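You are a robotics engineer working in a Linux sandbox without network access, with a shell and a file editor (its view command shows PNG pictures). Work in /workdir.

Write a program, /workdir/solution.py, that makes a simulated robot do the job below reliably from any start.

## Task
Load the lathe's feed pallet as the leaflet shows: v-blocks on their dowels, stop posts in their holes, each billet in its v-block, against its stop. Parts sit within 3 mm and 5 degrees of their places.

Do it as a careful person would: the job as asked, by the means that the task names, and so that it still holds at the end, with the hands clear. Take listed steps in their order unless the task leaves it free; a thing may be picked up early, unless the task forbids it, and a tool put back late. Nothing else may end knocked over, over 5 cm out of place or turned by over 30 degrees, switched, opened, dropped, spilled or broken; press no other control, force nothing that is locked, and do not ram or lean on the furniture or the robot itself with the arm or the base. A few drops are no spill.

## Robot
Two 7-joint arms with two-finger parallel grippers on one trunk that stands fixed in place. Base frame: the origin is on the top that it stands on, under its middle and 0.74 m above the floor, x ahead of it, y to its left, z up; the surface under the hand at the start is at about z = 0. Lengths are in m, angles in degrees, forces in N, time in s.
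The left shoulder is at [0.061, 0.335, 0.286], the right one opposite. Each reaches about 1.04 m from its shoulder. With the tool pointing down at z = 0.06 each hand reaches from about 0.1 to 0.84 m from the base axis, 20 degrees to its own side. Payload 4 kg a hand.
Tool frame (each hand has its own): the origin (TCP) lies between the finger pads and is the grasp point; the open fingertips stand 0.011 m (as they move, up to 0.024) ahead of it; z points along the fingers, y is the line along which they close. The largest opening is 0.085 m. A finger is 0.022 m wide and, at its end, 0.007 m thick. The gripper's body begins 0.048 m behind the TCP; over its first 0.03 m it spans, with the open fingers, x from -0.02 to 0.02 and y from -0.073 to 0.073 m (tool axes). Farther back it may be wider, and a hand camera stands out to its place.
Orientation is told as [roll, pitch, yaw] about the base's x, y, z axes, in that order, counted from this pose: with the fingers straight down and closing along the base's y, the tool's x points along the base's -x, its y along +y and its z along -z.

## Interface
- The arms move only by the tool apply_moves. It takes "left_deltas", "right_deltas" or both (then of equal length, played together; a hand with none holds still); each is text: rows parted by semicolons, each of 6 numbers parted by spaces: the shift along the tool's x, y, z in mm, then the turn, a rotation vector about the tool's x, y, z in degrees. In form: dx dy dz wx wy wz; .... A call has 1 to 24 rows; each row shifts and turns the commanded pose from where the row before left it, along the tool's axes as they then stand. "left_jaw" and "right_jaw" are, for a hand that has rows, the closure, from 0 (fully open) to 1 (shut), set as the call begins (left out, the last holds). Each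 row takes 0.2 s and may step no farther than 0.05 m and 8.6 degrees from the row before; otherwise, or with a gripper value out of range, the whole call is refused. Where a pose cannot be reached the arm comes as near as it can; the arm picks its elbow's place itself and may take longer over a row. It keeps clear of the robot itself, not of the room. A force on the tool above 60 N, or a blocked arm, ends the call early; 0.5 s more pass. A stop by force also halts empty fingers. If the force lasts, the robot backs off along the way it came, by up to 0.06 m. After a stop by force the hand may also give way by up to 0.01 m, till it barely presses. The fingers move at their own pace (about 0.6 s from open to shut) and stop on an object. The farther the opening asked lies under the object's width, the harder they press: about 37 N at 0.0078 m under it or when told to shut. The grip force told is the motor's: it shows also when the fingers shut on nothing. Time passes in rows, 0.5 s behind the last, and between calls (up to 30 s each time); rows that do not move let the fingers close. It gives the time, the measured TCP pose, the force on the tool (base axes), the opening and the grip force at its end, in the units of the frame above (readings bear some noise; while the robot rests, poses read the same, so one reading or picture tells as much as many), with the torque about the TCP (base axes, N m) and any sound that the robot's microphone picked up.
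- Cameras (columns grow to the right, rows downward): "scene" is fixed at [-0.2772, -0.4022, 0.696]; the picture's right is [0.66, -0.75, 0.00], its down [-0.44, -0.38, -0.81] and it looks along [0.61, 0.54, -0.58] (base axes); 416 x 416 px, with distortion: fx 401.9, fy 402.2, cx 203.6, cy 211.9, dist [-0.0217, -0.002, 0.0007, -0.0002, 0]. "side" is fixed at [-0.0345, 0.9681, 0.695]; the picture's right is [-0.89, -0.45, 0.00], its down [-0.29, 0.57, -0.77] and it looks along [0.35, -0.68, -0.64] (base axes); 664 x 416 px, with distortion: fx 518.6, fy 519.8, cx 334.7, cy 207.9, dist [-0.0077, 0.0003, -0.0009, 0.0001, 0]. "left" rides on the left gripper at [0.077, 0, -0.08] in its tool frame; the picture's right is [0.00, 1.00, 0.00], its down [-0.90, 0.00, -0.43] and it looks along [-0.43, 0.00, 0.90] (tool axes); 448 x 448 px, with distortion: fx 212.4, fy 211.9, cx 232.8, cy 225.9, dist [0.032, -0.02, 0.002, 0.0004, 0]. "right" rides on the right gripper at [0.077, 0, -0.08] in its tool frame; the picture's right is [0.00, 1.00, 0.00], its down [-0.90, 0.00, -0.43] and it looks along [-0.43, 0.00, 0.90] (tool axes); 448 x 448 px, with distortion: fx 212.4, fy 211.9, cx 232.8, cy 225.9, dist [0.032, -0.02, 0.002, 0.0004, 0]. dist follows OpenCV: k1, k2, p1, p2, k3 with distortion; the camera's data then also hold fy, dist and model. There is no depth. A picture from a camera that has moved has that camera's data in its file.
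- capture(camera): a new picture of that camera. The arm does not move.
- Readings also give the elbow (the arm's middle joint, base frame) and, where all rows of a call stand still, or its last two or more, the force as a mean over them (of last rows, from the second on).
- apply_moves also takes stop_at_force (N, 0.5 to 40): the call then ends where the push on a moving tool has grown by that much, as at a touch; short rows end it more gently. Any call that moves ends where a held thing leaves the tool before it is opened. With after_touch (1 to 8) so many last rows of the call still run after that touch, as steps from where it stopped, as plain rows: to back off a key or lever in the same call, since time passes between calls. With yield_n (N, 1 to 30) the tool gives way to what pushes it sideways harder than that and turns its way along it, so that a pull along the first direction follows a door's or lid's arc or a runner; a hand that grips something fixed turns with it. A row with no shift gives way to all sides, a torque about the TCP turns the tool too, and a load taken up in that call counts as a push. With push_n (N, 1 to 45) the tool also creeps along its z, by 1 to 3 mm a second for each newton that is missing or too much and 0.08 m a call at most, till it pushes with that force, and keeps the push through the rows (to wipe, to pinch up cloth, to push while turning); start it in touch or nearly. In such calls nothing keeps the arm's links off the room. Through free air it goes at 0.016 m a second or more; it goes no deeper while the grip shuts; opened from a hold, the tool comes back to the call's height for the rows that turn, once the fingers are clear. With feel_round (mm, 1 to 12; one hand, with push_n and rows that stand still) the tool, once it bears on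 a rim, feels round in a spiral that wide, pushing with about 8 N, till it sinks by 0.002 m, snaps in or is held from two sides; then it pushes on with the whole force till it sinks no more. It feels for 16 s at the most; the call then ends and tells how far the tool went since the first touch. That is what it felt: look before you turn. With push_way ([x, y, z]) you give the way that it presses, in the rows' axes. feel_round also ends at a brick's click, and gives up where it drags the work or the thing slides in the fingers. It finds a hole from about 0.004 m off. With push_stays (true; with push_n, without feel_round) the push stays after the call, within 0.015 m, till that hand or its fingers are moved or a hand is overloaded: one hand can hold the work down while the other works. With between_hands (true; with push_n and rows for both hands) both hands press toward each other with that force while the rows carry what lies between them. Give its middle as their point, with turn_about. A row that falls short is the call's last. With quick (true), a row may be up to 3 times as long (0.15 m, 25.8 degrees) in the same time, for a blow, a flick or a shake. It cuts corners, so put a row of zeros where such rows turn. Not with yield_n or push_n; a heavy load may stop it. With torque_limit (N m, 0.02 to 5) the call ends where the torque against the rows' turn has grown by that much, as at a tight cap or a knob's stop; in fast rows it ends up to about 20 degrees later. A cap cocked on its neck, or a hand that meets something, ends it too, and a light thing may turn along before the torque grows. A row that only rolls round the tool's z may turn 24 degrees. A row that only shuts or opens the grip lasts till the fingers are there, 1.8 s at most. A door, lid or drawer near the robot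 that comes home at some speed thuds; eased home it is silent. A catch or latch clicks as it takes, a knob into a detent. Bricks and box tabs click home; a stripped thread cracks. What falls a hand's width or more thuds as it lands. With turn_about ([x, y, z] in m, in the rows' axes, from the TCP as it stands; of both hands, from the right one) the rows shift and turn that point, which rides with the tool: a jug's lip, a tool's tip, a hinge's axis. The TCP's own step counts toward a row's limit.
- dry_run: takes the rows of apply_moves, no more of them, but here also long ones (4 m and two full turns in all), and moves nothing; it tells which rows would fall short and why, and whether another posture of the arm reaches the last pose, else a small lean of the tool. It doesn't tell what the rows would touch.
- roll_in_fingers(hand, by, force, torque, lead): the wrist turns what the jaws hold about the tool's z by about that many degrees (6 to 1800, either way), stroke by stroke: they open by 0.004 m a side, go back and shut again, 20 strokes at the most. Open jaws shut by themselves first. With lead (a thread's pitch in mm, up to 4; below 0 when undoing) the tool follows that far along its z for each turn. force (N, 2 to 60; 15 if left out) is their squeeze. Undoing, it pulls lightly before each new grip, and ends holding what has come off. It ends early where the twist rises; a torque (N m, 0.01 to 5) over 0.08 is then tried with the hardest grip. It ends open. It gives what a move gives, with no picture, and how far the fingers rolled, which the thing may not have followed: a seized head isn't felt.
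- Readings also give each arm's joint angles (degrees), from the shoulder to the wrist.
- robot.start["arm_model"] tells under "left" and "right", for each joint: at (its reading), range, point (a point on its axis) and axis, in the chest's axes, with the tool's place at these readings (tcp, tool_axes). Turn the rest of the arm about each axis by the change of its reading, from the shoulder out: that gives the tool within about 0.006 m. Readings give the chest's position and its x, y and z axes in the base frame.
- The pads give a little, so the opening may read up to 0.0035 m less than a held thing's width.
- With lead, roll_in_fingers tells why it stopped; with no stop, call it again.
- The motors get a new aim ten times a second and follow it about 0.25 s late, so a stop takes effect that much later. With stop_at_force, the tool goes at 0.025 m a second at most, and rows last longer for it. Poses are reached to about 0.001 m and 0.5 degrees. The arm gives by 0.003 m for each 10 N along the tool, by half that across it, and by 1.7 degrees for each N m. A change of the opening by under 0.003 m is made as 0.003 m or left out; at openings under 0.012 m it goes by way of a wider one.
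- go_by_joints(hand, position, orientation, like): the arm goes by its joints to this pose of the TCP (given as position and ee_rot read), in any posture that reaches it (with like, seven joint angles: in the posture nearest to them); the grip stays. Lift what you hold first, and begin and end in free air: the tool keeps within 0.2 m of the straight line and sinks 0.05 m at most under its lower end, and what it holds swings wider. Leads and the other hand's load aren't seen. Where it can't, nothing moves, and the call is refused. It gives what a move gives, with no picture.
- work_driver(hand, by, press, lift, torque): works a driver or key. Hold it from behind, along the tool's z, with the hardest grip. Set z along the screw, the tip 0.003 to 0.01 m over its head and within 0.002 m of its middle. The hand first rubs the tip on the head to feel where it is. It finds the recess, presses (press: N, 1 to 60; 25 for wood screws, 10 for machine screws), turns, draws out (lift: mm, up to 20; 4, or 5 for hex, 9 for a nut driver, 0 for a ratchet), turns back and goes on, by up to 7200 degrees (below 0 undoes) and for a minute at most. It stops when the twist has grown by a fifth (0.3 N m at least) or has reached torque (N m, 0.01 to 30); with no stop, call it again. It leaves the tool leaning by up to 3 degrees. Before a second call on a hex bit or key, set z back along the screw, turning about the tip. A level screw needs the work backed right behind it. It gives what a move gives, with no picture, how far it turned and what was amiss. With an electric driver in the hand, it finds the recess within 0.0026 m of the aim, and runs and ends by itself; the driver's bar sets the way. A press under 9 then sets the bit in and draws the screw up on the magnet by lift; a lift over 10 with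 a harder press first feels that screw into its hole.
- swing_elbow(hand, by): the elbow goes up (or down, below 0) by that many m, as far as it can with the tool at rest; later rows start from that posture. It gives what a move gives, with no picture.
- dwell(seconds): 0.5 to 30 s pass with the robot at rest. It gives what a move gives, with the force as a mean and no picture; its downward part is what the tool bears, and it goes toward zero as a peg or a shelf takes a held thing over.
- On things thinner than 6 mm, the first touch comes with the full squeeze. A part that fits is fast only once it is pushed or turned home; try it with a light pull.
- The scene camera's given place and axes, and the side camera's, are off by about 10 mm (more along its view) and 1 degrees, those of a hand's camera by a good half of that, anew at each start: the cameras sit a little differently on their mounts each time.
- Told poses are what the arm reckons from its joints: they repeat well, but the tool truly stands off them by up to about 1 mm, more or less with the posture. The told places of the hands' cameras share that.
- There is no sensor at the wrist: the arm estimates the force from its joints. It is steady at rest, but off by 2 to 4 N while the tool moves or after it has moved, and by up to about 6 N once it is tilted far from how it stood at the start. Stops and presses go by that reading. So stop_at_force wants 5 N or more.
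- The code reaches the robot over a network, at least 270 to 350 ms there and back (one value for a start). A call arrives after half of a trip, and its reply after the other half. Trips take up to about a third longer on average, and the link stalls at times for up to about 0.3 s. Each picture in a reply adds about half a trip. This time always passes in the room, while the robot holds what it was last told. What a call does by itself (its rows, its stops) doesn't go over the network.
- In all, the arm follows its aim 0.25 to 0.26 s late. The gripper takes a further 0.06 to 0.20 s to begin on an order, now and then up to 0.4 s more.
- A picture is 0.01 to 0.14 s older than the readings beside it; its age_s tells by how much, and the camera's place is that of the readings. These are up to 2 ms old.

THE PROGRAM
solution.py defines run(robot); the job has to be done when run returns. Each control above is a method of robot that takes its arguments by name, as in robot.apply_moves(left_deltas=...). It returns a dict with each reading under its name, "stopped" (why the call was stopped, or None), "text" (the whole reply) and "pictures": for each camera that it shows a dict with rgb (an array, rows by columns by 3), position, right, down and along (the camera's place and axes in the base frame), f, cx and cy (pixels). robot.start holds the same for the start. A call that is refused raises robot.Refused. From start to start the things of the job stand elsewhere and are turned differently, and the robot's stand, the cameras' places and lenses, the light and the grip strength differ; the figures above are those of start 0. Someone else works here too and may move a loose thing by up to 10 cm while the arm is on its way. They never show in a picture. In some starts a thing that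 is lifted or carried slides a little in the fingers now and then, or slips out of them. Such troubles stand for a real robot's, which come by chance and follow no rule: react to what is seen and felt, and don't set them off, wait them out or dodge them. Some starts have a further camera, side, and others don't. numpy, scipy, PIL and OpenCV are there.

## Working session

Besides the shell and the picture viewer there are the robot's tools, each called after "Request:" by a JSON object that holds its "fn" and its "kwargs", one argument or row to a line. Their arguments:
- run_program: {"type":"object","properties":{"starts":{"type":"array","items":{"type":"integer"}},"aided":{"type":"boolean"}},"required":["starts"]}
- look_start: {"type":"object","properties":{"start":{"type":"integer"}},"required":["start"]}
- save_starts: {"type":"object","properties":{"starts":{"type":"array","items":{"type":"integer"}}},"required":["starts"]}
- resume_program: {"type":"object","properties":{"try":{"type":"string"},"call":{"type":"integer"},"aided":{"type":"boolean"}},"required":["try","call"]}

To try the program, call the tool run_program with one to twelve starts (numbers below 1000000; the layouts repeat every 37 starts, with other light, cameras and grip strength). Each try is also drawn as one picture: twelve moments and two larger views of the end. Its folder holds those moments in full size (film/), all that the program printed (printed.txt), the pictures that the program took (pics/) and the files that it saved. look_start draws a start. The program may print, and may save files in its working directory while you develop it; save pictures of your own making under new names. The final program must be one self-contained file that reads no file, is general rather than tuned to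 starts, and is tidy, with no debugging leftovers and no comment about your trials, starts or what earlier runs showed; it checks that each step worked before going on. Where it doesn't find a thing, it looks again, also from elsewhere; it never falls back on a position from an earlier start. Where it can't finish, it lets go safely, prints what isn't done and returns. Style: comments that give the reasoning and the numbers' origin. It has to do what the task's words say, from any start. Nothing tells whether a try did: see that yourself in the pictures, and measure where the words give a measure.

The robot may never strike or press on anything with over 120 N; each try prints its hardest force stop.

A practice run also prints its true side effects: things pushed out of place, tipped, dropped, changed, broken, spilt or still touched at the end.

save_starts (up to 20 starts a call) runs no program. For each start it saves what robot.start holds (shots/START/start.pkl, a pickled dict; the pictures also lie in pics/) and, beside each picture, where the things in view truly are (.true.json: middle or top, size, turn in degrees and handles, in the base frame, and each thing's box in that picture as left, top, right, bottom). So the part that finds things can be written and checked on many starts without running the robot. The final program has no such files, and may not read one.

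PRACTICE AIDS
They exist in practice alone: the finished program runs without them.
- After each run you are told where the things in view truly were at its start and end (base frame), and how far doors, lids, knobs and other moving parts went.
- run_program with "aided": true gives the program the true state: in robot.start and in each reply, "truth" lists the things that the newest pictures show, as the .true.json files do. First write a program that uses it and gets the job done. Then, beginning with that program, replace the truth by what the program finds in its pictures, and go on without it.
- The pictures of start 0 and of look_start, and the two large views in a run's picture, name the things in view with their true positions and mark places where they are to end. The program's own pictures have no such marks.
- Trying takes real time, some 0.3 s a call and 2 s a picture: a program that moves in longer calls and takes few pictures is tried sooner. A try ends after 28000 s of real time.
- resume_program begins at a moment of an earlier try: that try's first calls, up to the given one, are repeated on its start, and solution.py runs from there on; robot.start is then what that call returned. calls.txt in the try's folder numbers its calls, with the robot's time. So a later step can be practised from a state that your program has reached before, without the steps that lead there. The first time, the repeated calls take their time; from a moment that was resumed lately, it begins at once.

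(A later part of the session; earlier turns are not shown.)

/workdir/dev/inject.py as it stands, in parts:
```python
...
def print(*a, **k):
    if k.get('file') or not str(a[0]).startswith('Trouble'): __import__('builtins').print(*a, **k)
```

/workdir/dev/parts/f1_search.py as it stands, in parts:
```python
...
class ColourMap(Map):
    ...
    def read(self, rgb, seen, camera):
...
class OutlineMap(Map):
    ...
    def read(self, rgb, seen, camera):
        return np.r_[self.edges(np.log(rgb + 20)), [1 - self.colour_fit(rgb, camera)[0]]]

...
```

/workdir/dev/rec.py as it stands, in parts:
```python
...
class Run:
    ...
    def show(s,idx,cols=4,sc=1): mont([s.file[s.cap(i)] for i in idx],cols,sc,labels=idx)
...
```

Request:
{"fn": "run_program", "kwargs": {
  "starts": [445,447,452,456,461,467,473,478],
  "aided": true
}}

```text
start 445: the program ran to its end; ended at 966 s after 374 calls; force stops 0; side effects: none; picture: runs/035_start445/film.png
truly, at the start (base frame, m): pallet plate middle [0.27, 0.039, 0.015], turned -97.0 degrees; blue v-block middle [0.399, 0.331, 0.017], turned 104.0 degrees; stop post middle [0.465, 0.138, 0.038], turned -90.0 degrees; aluminium billet middle [0.38, -0.26, 0.034], turned -90.0 degrees; green v-block middle [0.25, 0.428, 0.013], turned -57.0 degrees; stop post middle [0.465, 0.094, 0.038], turned -90.0 degrees; copper billet middle [0.442, -0.26, 0.024], turned -90.0 degrees; red v-block middle [0.383, 0.506, 0.016], turned -148.0 degrees; stop post middle [0.465, 0.05, 0.038], turned -90.0 degrees; nylon billet middle [0.173, -0.315, 0.02], turned 118.0 degrees; yellow v-block middle [0.176, 0.339, 0.014], turned 76.0 degrees; stop post middle [0.465, 0.006, 0.038], turned -90.0 degrees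; steel billet middle [0.464, -0.128, 0.016], turned 130.0 degrees; white v-block middle [0.509, 0.215, 0.012], turned -83.0 degrees; stop post middle [0.465, -0.038, 0.038], turned -90.0 degrees; brass billet middle [0.318, -0.26, 0.022], turned -90.0 degrees
truly, at the end (base frame, m): pallet plate middle [0.27, 0.039, 0.015], turned -97.0 degrees; blue v-block middle [0.285, 0.191, 0.036], turned 83.0 degrees; stop post middle [0.317, -0.12, 0.039], turned -21.0 degrees; aluminium billet middle [0.38, -0.26, 0.034], turned -90.0 degrees; green v-block middle [0.276, 0.115, 0.032], turned -97.0 degrees; stop post middle [0.307, -0.041, 0.039], turned -112.0 degrees; copper billet middle [0.442, -0.26, 0.024], turned -90.0 degrees; red v-block middle [0.267, 0.04, 0.035], turned -97.0 degrees; stop post middle [0.335, 0.031, 0.039], turned 162.0 degrees; nylon billet middle [0.173, -0.315, 0.02], turned 118.0 degrees; yellow v-block middle [0.258, -0.035, 0.033], turned 83.0 degrees; stop post middle [0.324, 0.109, 0.039], turned -33.0 degrees; steel billet middle [0.464, -0.128, 0.016], turned 130.0 degrees; white v-block middle [0.249, -0.111, 0.031], turned 83.0 degrees; stop post middle [0.353, 0.183, 0.039], turned -85.0 degrees; brass billet middle [0.318, -0.26, 0.022], turned -90.0 degrees
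Not done: aluminium billet, nylon billet, brass billet, copper billet, steel billet

start 447: the program ran to its end; ended at 1295 s after 429 calls; force stops 0; side effects: none; picture: runs/035_start447/film.png
truly, at the start (base frame, m): pallet plate middle [0.273, 0.218, 0.015], turned 87.0 degrees; blue v-block middle [0.45, 0.497, 0.017], turned -128.0 degrees; stop post middle [0.465, 0.288, 0.038], turned -90.0 degrees; aluminium billet middle [0.38, -0.11, 0.034], turned -90.0 degrees; green v-block middle [0.309, 0.579, 0.013], turned 20.0 degrees; stop post middle [0.465, 0.244, 0.038], turned -90.0 degrees; copper billet middle [0.442, -0.11, 0.024], turned -90.0 degrees; red v-block middle [0.621, 0.546, 0.016], turned -48.0 degrees; stop post middle [0.465, 0.2, 0.038], turned -90.0 degrees; nylon billet middle [0.243, -0.208, 0.02], turned -93.0 degrees; yellow v-block middle [0.291, 0.487, 0.014], turned -95.0 degrees; stop post middle [0.465, 0.156, 0.038], turned -90.0 degrees; steel billet middle [0.526, 0.013, 0.016], turned 23.0 degrees; white v-block middle [0.45, 0.361, 0.012], turned -114.0 degrees; stop post middle [0.465, 0.112, 0.038], turned -90.0 degrees; brass billet middle [0.318, -0.11, 0.022], turned -90.0 degrees
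truly, at the end (base frame, m): pallet plate middle [0.273, 0.218, 0.015], turned 87.0 degrees; blue v-block middle [0.268, 0.066, 0.036], turned -93.0 degrees; stop post middle [0.215, 0.373, 0.039], turned 8.0 degrees; aluminium billet middle [0.382, -0.11, 0.035], turned -94.0 degrees; green v-block middle [0.272, 0.142, 0.032], turned -93.0 degrees; stop post middle [0.231, 0.296, 0.039], turned 56.0 degrees; copper billet middle [0.442, -0.11, 0.024], turned -90.0 degrees; red v-block middle [0.276, 0.218, 0.035], turned -93.0 degrees; stop post middle [0.207, 0.221, 0.039], turned 38.0 degrees; nylon billet middle [0.243, -0.208, 0.02], turned -93.0 degrees; yellow v-block middle [0.28, 0.294, 0.033], turned -93.0 degrees; stop post middle [0.224, 0.145, 0.039], turned 76.0 degrees; steel billet middle [0.526, 0.013, 0.016], turned 23.0 degrees; white v-block middle [0.284, 0.369, 0.031], turned -93.0 degrees; stop post middle [0.006, 0.052, 0.008], turned -54.0 degrees; brass billet middle [0.318, -0.11, 0.022], turned -90.0 degrees
Not done: stop post 1, aluminium billet, nylon billet, brass billet, copper billet, steel billet

start 452: the program ran to its end; ended at 2004 s after 580 calls; force stops 0; side effects: fp stop3 on the floor; picture: runs/035_start452/film.png
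truly, at the start (base frame, m): pallet plate middle [0.248, -0.018, 0.015], turned 71.0 degrees; blue v-block middle [0.557, 0.279, 0.017], turned 52.0 degrees; stop post middle [0.465, 0.088, 0.038], turned -90.0 degrees; aluminium billet middle [0.38, -0.31, 0.034], turned -90.0 degrees; green v-block middle [0.451, 0.355, 0.013], turned -71.0 degrees; stop post middle [0.465, 0.044, 0.038], turned -90.0 degrees; copper billet middle [0.442, -0.31, 0.024], turned -90.0 degrees; red v-block middle [0.625, 0.388, 0.016], turned 162.0 degrees; stop post middle [0.465, 0.0, 0.038], turned -90.0 degrees; nylon billet middle [0.256, -0.31, 0.031], turned -90.0 degrees; yellow v-block middle [0.332, 0.315, 0.014], turned 50.0 degrees; stop post middle [0.465, -0.044, 0.038], turned -90.0 degrees; steel billet middle [0.504, -0.176, 0.016], turned 93.0 degrees; white v-block middle [0.441, 0.223, 0.012], turned 1.0 degrees; stop post middle [0.465, -0.088, 0.038], turned -90.0 degrees; brass billet middle [0.318, -0.31, 0.022], turned -90.0 degrees
truly, at the end (base frame, m): pallet plate middle [0.248, -0.018, 0.015], turned 71.0 degrees; blue v-block middle [0.2, -0.163, 0.036], turned 71.0 degrees; stop post middle [0.236, 0.147, 0.039], turned -162.0 degrees; aluminium billet middle [0.38, -0.31, 0.034], turned -90.0 degrees; green v-block middle [0.226, -0.091, 0.032], turned -109.0 degrees; stop post middle [0.202, 0.051, 0.027], turned 138.0 degrees; copper billet middle [0.442, -0.31, 0.024], turned -90.0 degrees; red v-block middle [0.25, -0.019, 0.035], turned -109.0 degrees; stop post middle [0.186, 0.004, 0.039], turned 59.0 degrees; nylon billet middle [0.256, -0.31, 0.031], turned -90.0 degrees; yellow v-block middle [0.275, 0.053, 0.033], turned 71.0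 degrees; steel billet middle [0.504, -0.176, 0.016], turned 93.0 degrees; white v-block middle [0.3, 0.125, 0.031], turned 71.0 degrees; stop post middle [0.136, -0.139, 0.039], turned 4.0 degrees; brass billet middle [0.318, -0.31, 0.022], turned -90.0 degrees
Not done: stop post 2, aluminium billet, nylon billet, brass billet, copper billet, steel billet

start 456: the program ran to its end; ended at 5470 s after 1346 calls; force stops 0; side effects: none; picture: runs/035_start456/film.png
truly, at the start (base frame, m): pallet plate middle [0.293, 0.124, 0.015], turned -84.0 degrees; blue v-block middle [0.52, 0.38, 0.017], turned -87.0 degrees; stop post middle [0.465, 0.188, 0.038], turned -90.0 degrees; aluminium billet middle [0.38, -0.21, 0.034], turned -90.0 degrees; green v-block middle [0.364, 0.609, 0.013], turned -105.0 degrees; stop post middle [0.465, 0.144, 0.038], turned -90.0 degrees; copper billet middle [0.442, -0.21, 0.024], turned -90.0 degrees; red v-block middle [0.538, 0.458, 0.016], turned -73.0 degrees; stop post middle [0.465, 0.1, 0.038], turned -90.0 degrees; nylon billet middle [0.127, -0.11, 0.02], turned 37.0 degrees; yellow v-block middle [0.298, 0.451, 0.014], turned -84.0 degrees; stop post middle [0.465, 0.056, 0.038], turned -90.0 degrees; steel billet middle [0.471, -0.098, 0.016], turned -108.0 degrees; white v-block middle [0.456, 0.284, 0.012], turned 5.0 degrees; stop post middle [0.465, 0.012, 0.038], turned -90.0 degrees; brass billet middle [0.318, -0.21, 0.022], turned -90.0 degrees
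truly, at the end (base frame, m): pallet plate middle [0.293, 0.124, 0.015], turned -84.0 degrees; blue v-block middle [0.274, 0.275, 0.036], turned -84.0 degrees; stop post middle [0.095, 0.151, 0.008], turned -45.0 degrees; aluminium billet middle [0.38, -0.21, 0.034], turned -90.0 degrees; green v-block middle [0.283, 0.199, 0.032], turned -84.0 degrees; stop post middle [0.527, 0.421, 0.008], turned 3.0 degrees; copper billet middle [0.442, -0.21, 0.024], turned -90.0 degrees; red v-block middle [0.29, 0.123, 0.035], turned -84.0 degrees; stop post middle [0.359, 0.13, 0.039], turned 165.0 degrees; nylon billet middle [0.127, -0.11, 0.02], turned 37.0 degrees; yellow v-block middle [0.299, 0.048, 0.033], turned -84.0 degrees; stop post middle [0.331, 0.204, 0.039], turned 71.0 degrees; steel billet middle [0.471, -0.098, 0.016], turned -108.0 degrees; white v-block middle [0.307, -0.028, 0.031], turned -84.0 degrees; stop post middle [0.307, 0.125, 0.044], turned -84.0 degrees; brass billet middle [0.318, -0.21, 0.022], turned -90.0 degrees
Traceback (most recent call last):
  File "solution.py", line 2066, in run
    try: _run(REC)
         ~~~~^^^^^
  File "solution.py", line 1974, in run
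    job.work()
    ~~~~~~~~^^
  File "solution.py", line 2128, in work
    with suppress(Done): _work(s)
                         ~~~~~^^^
  File "solution.py", line 1952, in work
    self.advance(todo)
    ~~~~~~~~~~~~^^^^^^
  File "solution.py", line 2133, in advance
    return _advance(s, parts)
  File "solution.py", line 1915, in advance
    self.hunt(part)
    ~~~~~~~~~^^^^^^
  File "solution.py", line 2118, in hunt
    t, T, sup = true_pose(s, part, VIEWS[v0:], first)
                ~~~~~~~~~^^^^^^^^^^^^^^^^^^^^^^^^^^^^
  File "solution.py", line 2104, in true_pose
    best = max(best, _fp(near, part.shape, T, (.0007, .0007, .0007, 2, 2, 8) if isinstance(part, Post) else (.0007, .0007, .0007, 9, 9, 8), S.sights(part)), key=lambda f: f[1])
                     ~~~^^^^^^^^^^^^^^^^^^^^^^^^^^^^^^^^^^^^^^^^^^^^^^^^^^^^^^^^^^^^^^^^^^^^^^^^^^^^^^^^^^^^^^^^^^^^^^^^^^^^^^^^^^^^^^^^^^^^^^^^^^^^^^^^^^^
  File "solution.py", line 519, in fit_pose
    x, support = fit_edges(views, shape, lambda x, v: back[v] @ moved(x), len(free), others, search)
                 ~~~~~~~~~^^^^^^^^^^^^^^^^^^^^^^^^^^^^^^^^^^^^^^^^^^^^^^^^^^^^^^^^^^^^^^^^^^^^^^^^^^
  File "solution.py", line 499, in fit_edges
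    fits = [polish(np.zeros(count))]
            ~~~~~~^^^^^^^^^^^^^^^^^
  File "solution.py", line 482, in polish
    contrast, moves = measure(x, 3)
                      ~~~~~~~^^^^^^
  File "solution.py", line 471, in measure
    return np.vstack([p[0] for p in parts]), np.vstack([p[1] for p in parts]) / 0.01
           ~~~~~~~~~^^^^^^^^^^^^^^^^^^^^^^^
ValueError: need at least one array to concatenate

start 461: the program ran to its end; ended at 1418 s after 473 calls; force stops 0; side effects: none; picture: runs/035_start461/film.png
truly, at the start (base frame, m): pallet plate middle [0.264, 0.193, 0.015], turned -85.0 degrees; blue v-block middle [0.604, 0.528, 0.017], turned -155.0 degrees; stop post middle [0.465, 0.288, 0.038], turned -90.0 degrees; aluminium billet middle [0.38, -0.11, 0.034], turned -90.0 degrees; green v-block middle [0.223, 0.61, 0.013], turned 13.0 degrees; stop post middle [0.465, 0.244, 0.038], turned -90.0 degrees; copper billet middle [0.47, 0.013, 0.014], turned 103.0 degrees; red v-block middle [0.456, 0.609, 0.016], turned -126.0 degrees; stop post middle [0.465, 0.2, 0.038], turned -90.0 degrees; nylon billet middle [0.177, -0.149, 0.024], turned -156.0 degrees; yellow v-block middle [0.353, 0.459, 0.014], turned 129.0 degrees; stop post middle [0.465, 0.156, 0.038], turned -90.0 degrees; steel billet middle [0.591, -0.068, 0.016], turned 143.0 degrees; white v-block middle [0.46, 0.456, 0.012], turned 150.0 degrees; stop post middle [0.465, 0.112, 0.038], turned -90.0 degrees; brass billet middle [0.318, -0.11, 0.022], turned -90.0 degrees
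truly, at the end (base frame, m): pallet plate middle [0.264, 0.193, 0.015], turned -85.0 degrees; blue v-block middle [0.248, 0.345, 0.036], turned 95.0 degrees; stop post middle [0.342, 0.047, 0.039], turned 174.0 degrees; aluminium billet middle [0.38, -0.11, 0.034], turned -90.0 degrees; green v-block middle [0.255, 0.269, 0.032], turned -86.0 degrees; stop post middle [0.315, 0.122, 0.039], turned -91.0 degrees; copper billet middle [0.47, 0.013, 0.014], turned 103.0 degrees; red v-block middle [0.261, 0.193, 0.035], turned -85.0 degrees; stop post middle [0.329, 0.199, 0.039], turned -14.0 degrees; nylon billet middle [0.177, -0.149, 0.024], turned -156.0 degrees; yellow v-block middle [0.267, 0.117, 0.033], turned 95.0 degrees; stop post middle [0.302, 0.273, 0.039], turned 159.0 degrees; steel billet middle [0.591, -0.068, 0.016], turned 143.0 degrees; white v-block middle [0.274, 0.042, 0.031], turned 95.0 degrees; stop post middle [0.316, 0.35, 0.039], turned 96.0 degrees; brass billet middle [0.318, -0.11, 0.022], turned -90.0 degrees
Not done: aluminium billet, nylon billet, brass billet, copper billet, steel billet

start 467: the program ran to its end; ended at 1151 s after 360 calls; force stops 0; side effects: none; picture: runs/035_start467/film.png
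truly, at the start (base frame, m): pallet plate middle [0.265, 0.218, 0.015], turned -102.0 degrees; blue v-block middle [0.451, 0.511, 0.017], turned -122.0 degrees; stop post middle [0.465, 0.288, 0.038], turned -90.0 degrees; aluminium billet middle [0.38, -0.11, 0.034], turned -90.0 degrees; green v-block middle [0.161, 0.481, 0.013], turned 86.0 degrees; stop post middle [0.465, 0.244, 0.038], turned -90.0 degrees; copper billet middle [0.465, -0.13, 0.022], turned -89.0 degrees; red v-block middle [0.365, 0.661, 0.016], turned 17.0 degrees; stop post middle [0.465, 0.2, 0.038], turned -90.0 degrees; nylon billet middle [0.088, -0.062, 0.02], turned -110.0 degrees; yellow v-block middle [0.336, 0.497, 0.014], turned -82.0 degrees; stop post middle [0.465, 0.156, 0.038], turned -90.0 degrees; steel billet middle [0.604, -0.207, 0.016], turned 98.0 degrees; white v-block middle [0.457, 0.407, 0.012], turned 98.0 degrees; stop post middle [0.465, 0.112, 0.038], turned -90.0 degrees; brass billet middle [0.318, -0.11, 0.022], turned -90.0 degrees
truly, at the end (base frame, m): pallet plate middle [0.265, 0.218, 0.015], turned -102.0 degrees; blue v-block middle [0.295, 0.367, 0.036], turned -102.0 degrees; stop post middle [0.465, 0.288, 0.038], turned -90.0 degrees; aluminium billet middle [0.38, -0.11, 0.034], turned -90.0 degrees; green v-block middle [0.278, 0.293, 0.032], turned 78.0 degrees; stop post middle [0.465, 0.244, 0.038], turned -90.0 degrees; copper billet middle [0.465, -0.13, 0.022], turned -89.0 degrees; red v-block middle [0.262, 0.218, 0.035], turned -103.0 degrees; stop post middle [0.465, 0.2, 0.038], turned -90.0 degrees; nylon billet middle [0.088, -0.062, 0.02], turned -110.0 degrees; yellow v-block middle [0.246, 0.144, 0.033], turned -102.0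 degrees; stop post middle [0.32, 0.285, 0.034], turned -68.0 degrees; steel billet middle [0.604, -0.207, 0.016], turned 98.0 degrees; white v-block middle [0.23, 0.07, 0.031], turned 78.0 degrees; stop post middle [0.361, 0.352, 0.039], turned 7.0 degrees; brass billet middle [0.318, -0.11, 0.022], turned -90.0 degrees
Traceback (most recent call last):
  File "solution.py", line 2066, in run
    try: _run(REC)
         ~~~~^^^^^
  File "solution.py", line 1974, in run
    job.work()
    ~~~~~~~~^^
  File "solution.py", line 2128, in work
    with suppress(Done): _work(s)
                         ~~~~~^^^
  File "solution.py", line 1952, in work
    self.advance(todo)
    ~~~~~~~~~~~~^^^^^^
  File "solution.py", line 2133, in advance
    return _advance(s, parts)
  File "solution.py", line 1915, in advance
    self.hunt(part)
    ~~~~~~~~~^^^^^^
  File "solution.py", line 2118, in hunt
    t, T, sup = true_pose(s, part, VIEWS[v0:], first)
                ~~~~~~~~~^^^^^^^^^^^^^^^^^^^^^^^^^^^^
  File "solution.py", line 2104, in true_pose
    best = max(best, _fp(near, part.shape, T, (.0007, .0007, .0007, 2, 2, 8) if isinstance(part, Post) else (.0007, .0007, .0007, 9, 9, 8), S.sights(part)), key=lambda f: f[1])
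                     ~~~^^^^^^^^^^^^^^^^^^^^^^^^^^^^^^^^^^^^^^^^^^^^^^^^^^^^^^^^^^^^^^^^^^^^^^^^^^^^^^^^^^^^^^^^^^^^^^^^^^^^^^^^^^^^^^^^^^^^^^^^^^^^^^^^^^^
  File "solution.py", line 519, in fit_pose
    x, support = fit_edges(views, shape, lambda x, v: back[v] @ moved(x), len(free), others, search)
                 ~~~~~~~~~^^^^^^^^^^^^^^^^^^^^^^^^^^^^^^^^^^^^^^^^^^^^^^^^^^^^^^^^^^^^^^^^^^^^^^^^^^
  File "solution.py", line 499, in fit_edges
    fits = [polish(np.zeros(count))]
            ~~~~~~^^^^^^^^^^^^^^^^^
  File "solution.py", line 482, in polish
    contrast, moves = measure(x, 3)
                      ~~~~~~~^^^^^^
  File "solution.py", line 471, in measure
    return np.vstack([p[0] for p in parts]), np.vstack([p[1] for p in parts]) / 0.01
           ~~~~~~~~~^^^^^^^^^^^^^^^^^^^^^^^
ValueError: need at least one array to concatenate

start 473: the program ran to its end; ended at 1200 s after 448 calls; force stops 0; side effects: none; picture: runs/035_start473/film.png
truly, at the start (base frame, m): pallet plate middle [0.295, 0.189, 0.015], turned -91.0 degrees; blue v-block middle [0.457, 0.466, 0.017], turned 8.0 degrees; stop post middle [0.465, 0.288, 0.038], turned -90.0 degrees; aluminium billet middle [0.38, -0.11, 0.034], turned -90.0 degrees; green v-block middle [0.39, 0.589, 0.013], turned -74.0 degrees; stop post middle [0.465, 0.244, 0.038], turned -90.0 degrees; copper billet middle [0.442, -0.11, 0.024], turned -90.0 degrees; red v-block middle [0.602, 0.55, 0.016], turned 43.0 degrees; stop post middle [0.465, 0.2, 0.038], turned -90.0 degrees; nylon billet middle [0.19, -0.14, 0.02], turned -41.0 degrees; yellow v-block middle [0.258, 0.461, 0.014], turned -147.0 degrees; stop post middle [0.465, 0.156, 0.038], turned -90.0 degrees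; steel billet middle [0.565, -0.1, 0.021], turned -27.0 degrees; white v-block middle [0.446, 0.368, 0.012], turned 52.0 degrees; stop post middle [0.465, 0.112, 0.038], turned -90.0 degrees; brass billet middle [0.318, -0.11, 0.022], turned -90.0 degrees
truly, at the end (base frame, m): pallet plate middle [0.295, 0.189, 0.015], turned -91.0 degrees; blue v-block middle [0.293, 0.341, 0.036], turned 89.0 degrees; stop post middle [0.359, 0.037, 0.039], turned -122.0 degrees; aluminium billet middle [0.38, -0.11, 0.034], turned -90.0 degrees; green v-block middle [0.294, 0.265, 0.032], turned -91.0 degrees; stop post middle [0.34, 0.113, 0.039], turned -32.0 degrees; copper billet middle [0.442, -0.11, 0.024], turned -90.0 degrees; red v-block middle [0.292, 0.189, 0.035], turned -91.0 degrees; stop post middle [0.361, 0.189, 0.039], turned 140.0 degrees; nylon billet middle [0.19, -0.14, 0.02], turned -41.0 degrees; yellow v-block middle [0.291, 0.113, 0.033], turned 89.0 degrees; stop post middle [0.342, 0.264, 0.039], turned -1.0 degrees; steel billet middle [0.565, -0.1, 0.021], turned -27.0 degrees; white v-block middle [0.291, 0.037, 0.031], turned 89.0 degrees; stop post middle [0.441, 0.278, 0.008], turned 0.0 degrees; brass billet middle [0.318, -0.11, 0.022], turned -90.0 degrees
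Not done: aluminium billet, nylon billet, brass billet, copper billet, steel billet

start 478: the program ran to its end; ended at 991 s after 392 calls; force stops 0; side effects: none; picture: runs/035_start478/film.png
truly, at the start (base frame, m): pallet plate middle [0.277, 0.191, 0.015], turned -95.0 degrees; blue v-block middle [0.414, 0.498, 0.017], turned -160.0 degrees; stop post middle [0.465, 0.288, 0.038], turned -90.0 degrees; aluminium billet middle [0.38, -0.11, 0.034], turned -90.0 degrees; green v-block middle [0.291, 0.587, 0.013], turned 16.0 degrees; stop post middle [0.465, 0.244, 0.038], turned -90.0 degrees; copper billet middle [0.58, -0.161, 0.014], turned -41.0 degrees; red v-block middle [0.506, 0.557, 0.016], turned -74.0 degrees; stop post middle [0.465, 0.2, 0.038], turned -90.0 degrees; nylon billet middle [0.23, -0.18, 0.02], turned 149.0 degrees; yellow v-block middle [0.299, 0.47, 0.014], turned -102.0 degrees; stop post middle [0.465, 0.156, 0.038], turned -90.0 degrees; steel billet middle [0.504, 0.0, 0.016], turned 25.0 degrees; white v-block middle [0.503, 0.36, 0.012], turned -83.0 degrees; stop post middle [0.465, 0.112, 0.038], turned -90.0 degrees; brass billet middle [0.318, -0.11, 0.022], turned -90.0 degrees
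truly, at the end (base frame, m): pallet plate middle [0.277, 0.191, 0.015], turned -95.0 degrees; blue v-block middle [0.288, 0.343, 0.036], turned -95.0 degrees; stop post middle [0.329, 0.033, 0.039], turned 175.0 degrees; aluminium billet middle [0.38, -0.11, 0.034], turned -90.0 degrees; green v-block middle [0.281, 0.266, 0.032], turned -95.0 degrees; stop post middle [0.316, 0.111, 0.039], turned 38.0 degrees; copper billet middle [0.58, -0.161, 0.014], turned -41.0 degrees; red v-block middle [0.275, 0.191, 0.035], turned -95.0 degrees; stop post middle [0.342, 0.185, 0.039], turned 65.0 degrees; nylon billet middle [0.23, -0.18, 0.02], turned 149.0 degrees; yellow v-block middle [0.267, 0.115, 0.033], turned -95.0 degrees; stop post middle [0.329, 0.262, 0.039], turned 23.0 degrees; steel billet middle [0.506, -0.004, 0.016], turned 25.0 degrees; white v-block middle [0.261, 0.039, 0.031], turned -95.0 degrees; stop post middle [0.356, 0.337, 0.039], turned -163.0 degrees; brass billet middle [0.318, -0.11, 0.022], turned -90.0 degrees
Not done: aluminium billet, nylon billet, brass billet, copper billet, steel billet
```

```bash
cd /workdir; for s in 473 447; do echo "== $s"; grep -E "plan |ASIDE|TROUBLE|TRUTH|SEATED|LETGO|DRAG|GONE|shut|inhand" runs/035_start$s/log.txt | grep -vE "block|billet" | sed 's/np.float64//g' | awk '$1>130' | cut -c1-170 | tail -42; done
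```

```text
== 473
314 853s TRUTH stop post 4 ([0.357, 0.122, 0.052], 0, -151.0) sup 0.79 found 0.1mm 0deg
314 853s plan stop post 4 0.01 left [0.36, -35.01, 0.09, 0.0, -0.0, 65.01] (0.016, (0.032), None, None)
318 868s plan stop post 4 0.00 left [0.36, -34.97, 0.08, 0.0, -0.0, 64.97] (0.016, (0.032), None, None)
321 876s shut gap 16.0 F (0.9 -0.2 1.3) 41.0
324 883s inhand stop post 4 0.79/0.79 moved(0.1 0.1 0.1)0.4deg err(-0.6 0.3 -0.3) tilt 1 gap 16.0
326 886s inhand stop post 4 0.78/0.78 moved(0.2 0.1 0.2)0.5deg err(-1.0 -0.1 0.2) tilt 0 gap 16.0
335 900s SEATED stop post 4 1.7mm 2.4deg
335 900s plan stop post 1 8.07 left [0.63, -70.08, 0.03, 39.49, -14.31, 250.08] (0.016, (0.032), None, None)
335 900s plan stop post 3 8.39 left [0.48, 62.39, 0.03, -40.08, 12.55, 72.61] (0.016, (0.032), None, None)
335 900s plan stop post 5 0.00 left [0.41, -5.9, 0.07, 0.0, -0.0, 156.44] (0.016, (0.032), None, None)
339 913s plan stop post 5 0.00 left [0.41, -5.71, 0.07, -0.19, 0.09, 156.25] (0.016, (0.032), None, None)
342 920s shut gap 15.7 F (1.0 -0.2 0.8) 40.6
346 928s LETGO stop post 5 (425.0 135.9 131.2)
346 928s TROUBLE the left hand was let go: the held thing left the tool
354 945s TRUTH stop post 5 ([0.437, 0.166, 0.033], 0, -122.0) sup 0.64 found 0.2mm 0deg
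354 945s plan stop post 5 0.02 left [0.41, -23.47, 0.07, 0.0, -0.0, 53.47] (0.016, (0.032), None, None)
358 962s plan stop post 5 0.00 left [0.41, -23.49, 0.07, 0.0, -0.0, 53.49] (0.016, (0.032), None, None)
361 971s shut gap 16.0 F (-1.0 0.5 -0.7) 40.6
364 975s inhand stop post 5 0.84/0.84 moved(0.7 0.1 0.3)0.4deg err(-0.4 0.5 0.2) tilt 0 gap 16.0
366 978s inhand stop post 5 0.84/0.84 moved(0.4 0.1 -0.0)0.5deg err(-0.7 0.8 0.2) tilt 0 gap 16.0
375 992s SEATED stop post 5 0.9mm 0.3deg
375 992s plan stop post 1 8.27 left [0.63, -70.08, 0.03, 39.49, -14.31, 250.08] (0.016, (0.032), None, None)
375 992s plan stop post 3 8.52 left [0.48, 62.39, 0.03, -40.08, 12.55, 72.61] (0.016, (0.032), None, None)
380 1007s plan stop post 1 13.86 right [0.66, 5.79, 0.03, 3.41, 35.84, 174.57] (0.016, (0.032), None, None)
386 1046s plan stop post 1 8.54 right [0.66, 5.37, 0.03, 4.4, 35.73, 172.97] (0.016, (0.032), None, None)
390 1056s shut gap 16.0 F (1.2 -0.4 3.7) 41.2
394 1063s LETGO stop post 1 (454.5 -270.3 88.9)
394 1063s TROUBLE the right hand was let go: the held thing left the tool
401 1080s TRUTH stop post 1 ([0.389, -0.264, 0.008], 90, -93.0) sup 0.58 found 0.8mm 0deg
401 1080s plan stop post 1 8.33 right [0.57, 6.37, 0.03, 5.67, 41.61, 172.24] (0.016, (0.032), None, None)
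405 1099s plan stop post 1 8.12 right [0.57, 5.98, 0.03, 5.74, 41.61, 172.14] (0.016, (0.032), None, None)
408 1108s shut gap 16.0 F (-1.1 -2.2 3.8) 40.3
412 1118s inhand stop post 1 0.76/0.76 moved(0.1 0.2 0.1)0.6deg err(0.6 0.9 0.7) tilt 1 gap 16.0
414 1121s inhand stop post 1 0.72/0.81 moved(-6.6 -0.6 5.0)6.4deg err(-1.0 0.8 -7.9) tilt 1 gap 16.0
420 1131s NOT SEATED stop post 1 3.7mm 2.5deg
426 1151s SEATED stop post 1 3.3mm 1.6deg
426 1151s plan stop post 3 8.43 left [0.48, 62.39, 0.03, -40.08, 12.55, 72.61] (0.016, (0.032), None, None)
430 1162s plan stop post 3 8.35 left [0.48, 62.34, 0.03, -40.09, 12.52, 72.66] (0.016, (0.032), None, None)
433 1170s shut gap 16.0 F (-1.3 1.4 -0.2) 40.8
436 1177s inhand stop post 3 0.71/0.69 moved(0.3 0.8 -0.1)0.8deg err(-1.1 0.1 -0.1) tilt 2 gap 16.0
438 1180s inhand stop post 3 0.75/0.75 moved(0.0 0.2 -0.1)0.6deg err(-1.2 0.2 0.9) tilt 1 gap 16.0
447 1194s SEATED stop post 3 0.8mm 1.3deg
== 447
305 882s shut gap 16.0 F (1.2 -2.1 -0.7) 24.1
308 888s inhand stop post 4 0.77/0.78 moved(0.2 0.2 -0.3)0.2deg err(0.1 -0.8 0.5) tilt 0 gap 16.0
310 891s inhand stop post 4 0.81/0.81 moved(0.4 -0.1 -0.2)0.2deg err(-0.6 -0.4 0.1) tilt 0 gap 16.0
319 905s SEATED stop post 4 0.6mm 0.2deg
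319 905s plan stop post 1 8.70 left [0.54, -60.06, 0.03, -31.2, 17.97, 60.06] (0.016, (0.032), None, None)
319 905s plan stop post 3 8.18 right [0.65, -9.74, 0.03, 24.25, 34.29, 144.74] (0.016, (0.032), None, None)
319 905s plan stop post 5 0.85 right [0.65, 56.42, 0.07, 0.98, -15.97, 183.5] (0.016, (0.032), None, None)
323 917s plan stop post 5 0.81 right [0.65, 56.29, 0.07, 1.13, -15.96, 183.62] (0.016, (0.032), None, None)
326 924s shut gap 15.5 F (-1.5 0.2 0.3) 24.0
329 929s LETGO stop post 5 (463.1 284.3 132.5)
329 929s TROUBLE lifting the stop post 5, the hand was let go: the held thing left the tool
338 956s TRUTH stop post 5 ([0.465, 0.288, 0.038], 0, -79.0) sup 0.76 found 0.4mm 0deg
338 956s plan stop post 5 1.32 right [0.66, 60.22, 0.07, -8.05, -13.83, 149.78] (0.016, (0.032), None, None)
346 992s plan stop post 5 0.82 right [0.66, 60.3, 0.07, -8.07, -13.81, 149.7] (0.016, (0.032), None, None)
349 1000s shut gap 16.0 F (-1.9 -0.1 -1.7) 23.8
352 1006s inhand stop post 5 0.71/0.77 moved(-0.9 0.2 2.3)0.3deg err(0.9 -1.4 -4.2) tilt 0 gap 16.0
354 1009s inhand stop post 5 0.77/0.76 moved(0.2 0.1 0.3)0.8deg err(0.3 -0.7 -4.7) tilt 1 gap 16.0
361 1020s SEATED stop post 5 0.8mm 0.7deg
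361 1020s plan stop post 1 8.70 left [0.54, -60.06, 0.03, -31.2, 17.97, 60.06] (0.016, (0.032), None, None)
361 1020s plan stop post 3 8.29 right [0.65, -9.74, 0.03, 24.25, 34.29, 144.74] (0.016, (0.032), None, None)
366 1039s plan stop post 3 7.96 right [0.65, -9.64, 0.03, 24.3, 34.25, 144.64] (0.016, (0.032), None, None)
369 1048s shut gap 16.0 F (-0.8 0.2 2.4) 23.8
373 1062s inhand stop post 3 0.69/0.69 moved(-0.8 0.3 -0.4)0.4deg err(0.1 -0.9 -0.3) tilt 1 gap 16.0
375 1064s inhand stop post 3 0.71/0.71 moved(-0.1 0.0 -0.1)0.2deg err(-0.1 -0.6 0.5) tilt 1 gap 16.0
381 1074s SEATED stop post 3 0.6mm 1.1deg
381 1074s plan stop post 1 8.70 left [0.54, -60.06, 0.03, -31.2, 17.97, 60.06] (0.016, (0.032), None, None)
388 1101s plan stop post 1 8.23 left [0.55, -60.18, 0.03, -31.23, 17.9, 60.18] (0.016, (0.032), None, None)
391 1110s shut gap 15.5 F (-0.9 -1.8 3.1) 23.8
393 1114s TROUBLE the left hand was stopped in row 8 (left hand): the held thing left the tool; the commanded pose is now the measured one
401 1134s TRUTH stop post 1 ([0.006, 0.052, 0.008], 90, -54.0) sup 0.51 found 275.8mm 53deg
401 1134s plan stop post 1 inf
401 1134s TROUBLE there is no way to take the stop post 1
408 1172s TRUTH stop post 1 ([0.006, 0.052, 0.008], 90, -54.0) sup 0.59 found 276.0mm 51deg
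408 1172s plan stop post 1 inf
408 1172s TROUBLE there is no way to take the stop post 1
415 1210s TRUTH stop post 1 ([0.006, 0.052, 0.008], 90, -54.0) sup 0.67 found 276.6mm 50deg
415 1210s plan stop post 1 inf
415 1210s TROUBLE there is no way to take the stop post 1
422 1248s TRUTH stop post 1 ([0.006, 0.052, 0.008], 90, -54.0) sup 0.57 found 426.7mm 133deg
422 1248s plan stop post 1 20.48 left [0.59, -47.03, 0.04, -4.34, 6.87, 42.64] ((0.065), (0.081), True, None)
426 1275s plan stop post 1 inf
426 1275s TROUBLE there is no way to take the stop post 1
```

```bash
cd /workdir; awk '$1>=408 && $1<=448' runs/035_start473/log.txt | sed 's/np.float64//g' | cut -c1-170; cat > dev/x.py <<'E'
exec(open('/workdir/dev/rec.py').read())
R=Run('035_start473')
for i in R.caps:
    if 410<i<449: print(i,[(t['centre'],t['tilt']) for t in R.C[i-1][2]['truth'] if 'post' in t['name'] and t['centre'][1]>.25])
R.show([i for i in R.caps if 411<i<432][:8],4)
E
python3 dev/x.py
```

```text
408 1108s shut gap 16.0 F (-1.1 -2.2 3.8) 40.3
412 1118s inhand stop post 1 0.76/0.76 moved(0.1 0.2 0.1)0.6deg err(0.6 0.9 0.7) tilt 1 gap 16.0
412 1118s pallet 0.99 moved(0.4 -0.3 0.0)0.1deg err(0.9 -0.3 0.8) tilt 0
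414 1121s inhand stop post 1 0.72/0.81 moved(-6.6 -0.6 5.0)6.4deg err(-1.0 0.8 -7.9) tilt 1 gap 16.0
414 1121s pallet 0.93 moved(1.7 -0.5 0.3)0.6deg err(2.7 -0.8 1.0) tilt 0
416 1125s guarded touch off (-0.0 0.5 8.4) 0.6deg F (3.5 -1.0 2.1)
420 1131s pallet 0.97 moved(-0.3 -0.2 0.1)0.0deg err(2.4 -1.0 1.1) tilt 0
420 1131s refit stop post 1 0.40 moved(1.1 -3.7 -0.1)2.5deg err(22.3 72.5 1.4) tilt 0
420 1131s NOT SEATED stop post 1 3.7mm 2.5deg
426 1151s pallet 0.87 moved(-2.5 1.4 -0.8)0.6deg err(-0.2 0.4 0.2) tilt 0
426 1151s refit stop post 1 0.64 moved(0.3 6.3 -0.4)1.2deg err(22.6 78.7 1.0) tilt 0
426 1151s SEATED stop post 1 3.3mm 1.6deg
426 1151s plan stop post 3 8.43 left [0.48, 62.39, 0.03, -40.08, 12.55, 72.61] (0.016, (0.032), None, None)
430 1162s refit stop post 3 0.58 moved(0.6 0.5 -0.7)0.2deg err(1.9 1.5 -0.7) tilt 90
430 1162s plan stop post 3 8.35 left [0.48, 62.34, 0.03, -40.09, 12.52, 72.66] (0.016, (0.032), None, None)
432 1168s guarded free off (-0.3 0.7 -0.0) 0.1deg F (-1.3 1.2 -0.4)
433 1170s shut gap 16.0 F (-1.3 1.4 -0.2) 40.8
436 1177s inhand stop post 3 0.71/0.69 moved(0.3 0.8 -0.1)0.8deg err(-1.1 0.1 -0.1) tilt 2 gap 16.0
436 1177s pallet 0.75 moved(-0.2 -0.3 0.3)0.1deg err(-0.4 0.1 0.5) tilt 0
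438 1180s inhand stop post 3 0.75/0.75 moved(0.0 0.2 -0.1)0.6deg err(-1.2 0.2 0.9) tilt 1 gap 16.0
438 1180s pallet 0.70 moved(-0.0 0.3 -0.0)0.1deg err(-0.4 0.4 0.5) tilt 0
443 1188s guarded free off (-0.2 -0.3 3.5) 0.7deg F (1.7 1.1 7.5)
447 1194s pallet 0.70 moved(-0.3 -0.5 -0.0)0.3deg err(-0.7 -0.1 0.5) tilt 0
447 1194s refit stop post 3 0.75 moved(-0.1 -0.3 -0.8)1.3deg err(-1.0 -0.7 0.2) tilt 0
447 1194s SEATED stop post 3 0.8mm 1.3deg
448 1199s cpu 681
412 [([0.445, 0.585, 0.008], 90), ([0.342, 0.264, 0.039], 0), ([0.366, 0.34, 0.099], 1)]
414 [([0.445, 0.585, 0.008], 90), ([0.342, 0.264, 0.039], 0), ([0.365, 0.339, 0.06], 1)]
419 [([0.445, 0.585, 0.008], 90), ([0.342, 0.264, 0.039], 0), ([0.441, 0.278, 0.008], 90)]
426 [([0.445, 0.585, 0.008], 90), ([0.342, 0.264, 0.039], 0), ([0.441, 0.278, 0.008], 90)]
428 [([0.445, 0.585, 0.008], 90), ([0.342, 0.264, 0.039], 0), ([0.441, 0.278, 0.008], 90)]
430 [([0.445, 0.585, 0.008], 90), ([0.342, 0.264, 0.039], 0), ([0.441, 0.278, 0.008], 90)]
436 [([0.342, 0.264, 0.039], 0), ([0.441, 0.278, 0.008], 90)]
438 [([0.342, 0.264, 0.039], 0), ([0.441, 0.278, 0.008], 90)]
446 [([0.342, 0.264, 0.039], 0), ([0.441, 0.278, 0.008], 90)]
```

View /workdir/dev/a.png

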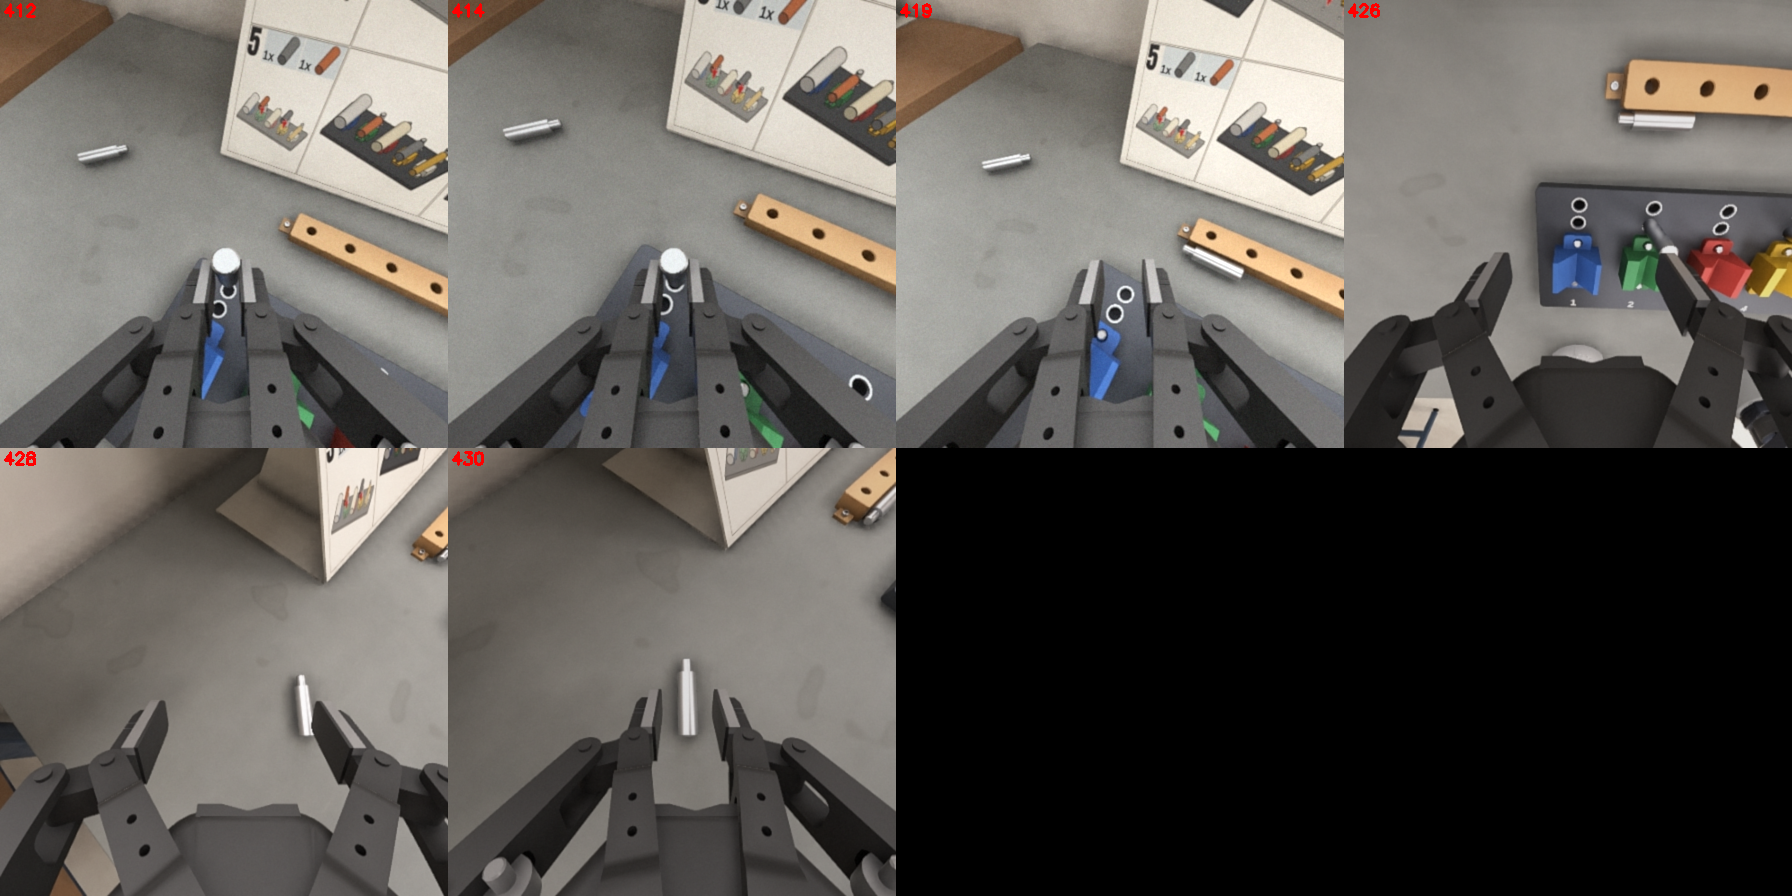

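```bash
cd /workdir; for s in 452 456 467; do echo "== $s"; grep -E "ASIDE|TROUBLE|TRUTH|SEATED|DRAG|GONE|shut" runs/035_start$s/log.txt | grep -vE "block|billet" | sed 's/np.float64//g; s/stop post /p/; s/the held thing left the tool/LEFT/' | awk '$1>150' | cut -c1-135 | head -62; done
```

```text
== 452
164 365s shut gap 15.5 F (0.3 0.3 0.5) 44.2
168 373s TROUBLE the left hand was let go: LEFT
175 387s TRUTH p1 ([0.414, -0.112, 0.033], 0, -67.0) sup 0.65 found 0.1mm 0deg
182 417s shut gap 16.1 F (2.3 0.7 -0.2) 43.8
196 441s SEATED p1 0.6mm 0.2deg
203 457s shut gap 15.5 F (1.5 0.5 -0.3) 43.7
207 466s TROUBLE the left hand was let go: LEFT
297 870s TRUTH p2 ([-0.16, -0.122, -0.732], 90, -110.0) sup 0.06 found 710.8mm 29deg
304 913s shut gap 68.8 F (-0.2 -2.6 -1.2) 42.9
305 915s TROUBLE the fingers did not close on the p2 as they should
312 932s TRUTH p2 ([-0.16, -0.122, -0.732], 90, -110.0) sup 0.24 found 714.8mm 68deg
319 987s shut gap 68.5 F (0.5 3.9 0.7) 43.6
320 989s TROUBLE the fingers did not close on the p2 as they should
327 1008s TRUTH p2 ([-0.16, -0.122, -0.732], 90, -110.0) sup 0.27 found 714.4mm 97deg
334 1050s shut gap 16.1 F (-2.3 0.5 -0.2) 44.1
338 1057s TROUBLE the right hand was let go: LEFT
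346 1094s TRUTH p3 ([-0.16, -0.122, -0.732], 90, -110.0) sup 0.23 found 539.5mm 116deg
353 1154s shut gap 15.5 F (-0.3 1.2 -0.9) 43.8
354 1157s ASIDE p3
370 1234s shut gap 16.1 F (-1.2 1.3 -0.7) 44.1
371 1236s TROUBLE lifting the p4, the hand was stopped in row 7 (right hand): LEFT; the commanded pose is now the measured one
378 1260s TRUTH p4 ([-0.16, -0.122, -0.732], 90, -110.0) sup 0.11 found 647.2mm 90deg
385 1290s shut gap 16.1 F (-1.3 1.4 -0.7) 43.9
389 1297s TROUBLE the right hand was let go: LEFT
397 1328s TRUTH p4 ([-0.16, -0.122, -0.732], 90, -110.0) sup 0.11 found 520.5mm 90deg
405 1357s shut gap 16.1 F (-0.4 1.5 0.4) 44.0
408 1362s TROUBLE lifting the p4, the hand was let go: LEFT
415 1394s TRUTH p4 ([-0.16, -0.122, -0.732], 90, -110.0) sup 0.21 found 521.1mm 90deg
422 1426s shut gap 16.1 F (-1.6 0.9 -0.5) 43.6
436 1449s SEATED p4 4.6mm 0.5deg
443 1479s shut gap 15.5 F (-1.3 0.6 -1.2) 43.9
447 1486s TROUBLE the right hand was let go: LEFT
454 1517s TRUTH p5 ([-0.16, -0.122, -0.732], 90, -110.0) sup 0.00 found 608.3mm 129deg
464 1566s shut gap 16.1 F (1.7 -0.2 -0.9) 43.6
479 1593s SEATED p5 1.5mm 0.3deg
488 1635s shut gap 15.5 F (-1.5 2.1 -1.7) 44.1
495 1652s TROUBLE the right hand fell short
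496 1654s ASIDE p3
515 1727s shut gap 16.1 F (2.3 1.2 0.2) 44.0
528 1754s SEATED p3 0.7mm 0.4deg
537 1802s shut gap 68.5 F (2.8 -3.3 -0.6) 43.9
538 1804s TROUBLE the fingers did not close on the p2 as they should
545 1822s TRUTH p2 ([-0.16, -0.122, -0.732], 90, -110.0) sup 0.23 found 715.0mm 72deg
554 1888s shut gap 67.9 F (3.8 -7.5 0.9) 43.6
555 1890s TROUBLE the fingers did not close on the p2 as they should
564 1920s TRUTH p2 ([-0.16, -0.122, -0.732], 90, -110.0) sup 0.22 found 714.4mm 66deg
574 1984s shut gap 68.5 F (0.5 1.3 0.2) 44.1
575 1986s TROUBLE the fingers did not close on the p2 as they should
== 456
160 344s shut gap 15.9 F (-1.7 0.6 -0.2) 31.1
164 352s TROUBLE the left hand was let go: LEFT
260 774s TROUBLE the p1 was not found
260 774s TRUTH p1 ([0.307, 0.125, 0.044], 90, -84.0) sup 0.73 found None
360 1213s TROUBLE the p1 was not found
360 1213s TRUTH p1 ([0.307, 0.125, 0.044], 90, -84.0) sup 0.67 found None
461 1662s TROUBLE the p1 was not found
461 1662s TRUTH p1 ([0.307, 0.125, 0.044], 90, -84.0) sup 0.73 found None
559 2090s TROUBLE the p1 was not found
559 2090s TRUTH p1 ([0.307, 0.125, 0.044], 90, -84.0) sup 0.71 found None
658 2531s TROUBLE the p1 was not found
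658 2531s TRUTH p1 ([0.307, 0.125, 0.044], 90, -84.0) sup 0.69 found None
758 2991s TROUBLE the p1 was not found
758 2991s TRUTH p1 ([0.307, 0.125, 0.044], 90, -84.0) sup 0.66 found None
856 3443s TROUBLE the p1 was not found
856 3443s TRUTH p1 ([0.307, 0.125, 0.044], 90, -84.0) sup 0.68 found None
956 3918s TROUBLE the p1 was not found
956 3918s TRUTH p1 ([0.307, 0.125, 0.044], 90, -84.0) sup 0.70 found None
1056 4338s TROUBLE the p1 was not found
1056 4338s TRUTH p1 ([0.307, 0.125, 0.044], 90, -84.0) sup 0.67 found None
1154 4777s TROUBLE the p1 was not found
1154 4777s TRUTH p1 ([0.307, 0.125, 0.044], 90, -84.0) sup 0.73 found None
1162 4814s shut gap 15.9 F (1.1 0.7 -0.2) 30.5
1166 4822s TROUBLE the right hand was let go: LEFT
1174 4843s TRUTH p2 ([0.307, 0.125, 0.044], 90, -84.0) sup 0.76 found 122.4mm 141deg
1181 4897s shut gap 15.9 F (0.5 0.9 0.6) 31.5
1182 4899s ASIDE p2
1198 4966s shut gap 15.9 F (0.1 0.3 1.7) 30.8
1201 4972s TROUBLE lifting the p3, the hand was let go: LEFT
1211 5002s TRUTH p3 ([0.307, 0.125, 0.044], 90, -84.0) sup 0.77 found 160.2mm 91deg
1218 5027s shut gap 15.9 F (-3.4 0.6 0.1) 30.9
1233 5056s SEATED p3 1.1mm 0.3deg
1240 5072s shut gap 15.9 F (-1.7 -0.2 1.7) 30.8
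1244 5079s TROUBLE the left hand was let go: LEFT
1251 5092s TRUTH p4 ([0.307, 0.125, 0.044], 90, -84.0) sup 0.75 found 116.7mm 25deg
1258 5152s shut gap 15.6 F (-1.4 -0.4 0.6) 30.6
1259 5154s ASIDE p4
1274 5220s shut gap 15.9 F (-2.6 0.7 0.7) 30.9
1277 5226s TROUBLE lifting the p5, the hand was let go: LEFT
1285 5245s TRUTH p5 ([0.307, 0.125, 0.044], 90, -84.0) sup 0.78 found 222.5mm 95deg
1295 5301s shut gap 64.8 F (1.0 0.4 0.5) 30.4
1296 5303s ASIDE p5
1311 5380s shut gap 15.6 F (-0.7 -0.7 2.4) 31.1
1326 5409s SEATED p2 1.0mm 1.6deg
1335 5443s shut gap 15.9 F (-4.5 -1.4 0.7) 30.9
1338 5449s TROUBLE lifting the p4, the hand was let go: LEFT
== 467
153 317s shut gap 15.9 F (0.1 -1.1 1.4) 27.0
156 322s TROUBLE lifting the p1, the hand was let go: LEFT
163 336s TRUTH p1 ([0.465, 0.112, 0.038], 0, -101.0) sup 0.70 found 0.4mm 0deg
170 366s shut gap 15.9 F (-2.8 0.1 0.3) 26.4
181 386s SEATED p1 0.7mm 0.3deg
189 402s shut gap 15.9 F (-0.3 0.3 0.1) 26.8
193 410s TROUBLE the left hand was let go: LEFT
263 723s TRUTH p2 ([0.32, 0.285, 0.034], 65, -68.0) sup 0.65 found 549.8mm 26deg
270 756s shut gap 0.0 F (-0.6 0.0 3.2) 21.7
271 758s TROUBLE the fingers did not close on the p2 as they should
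344 1055s TRUTH p2 ([0.32, 0.285, 0.034], 65, -68.0) sup 0.66 found 447.1mm 87deg
352 1129s shut gap 68.4 F (0.8 -2.4 1.3) 26.6
353 1131s TROUBLE the fingers did not close on the p2 as they should
```

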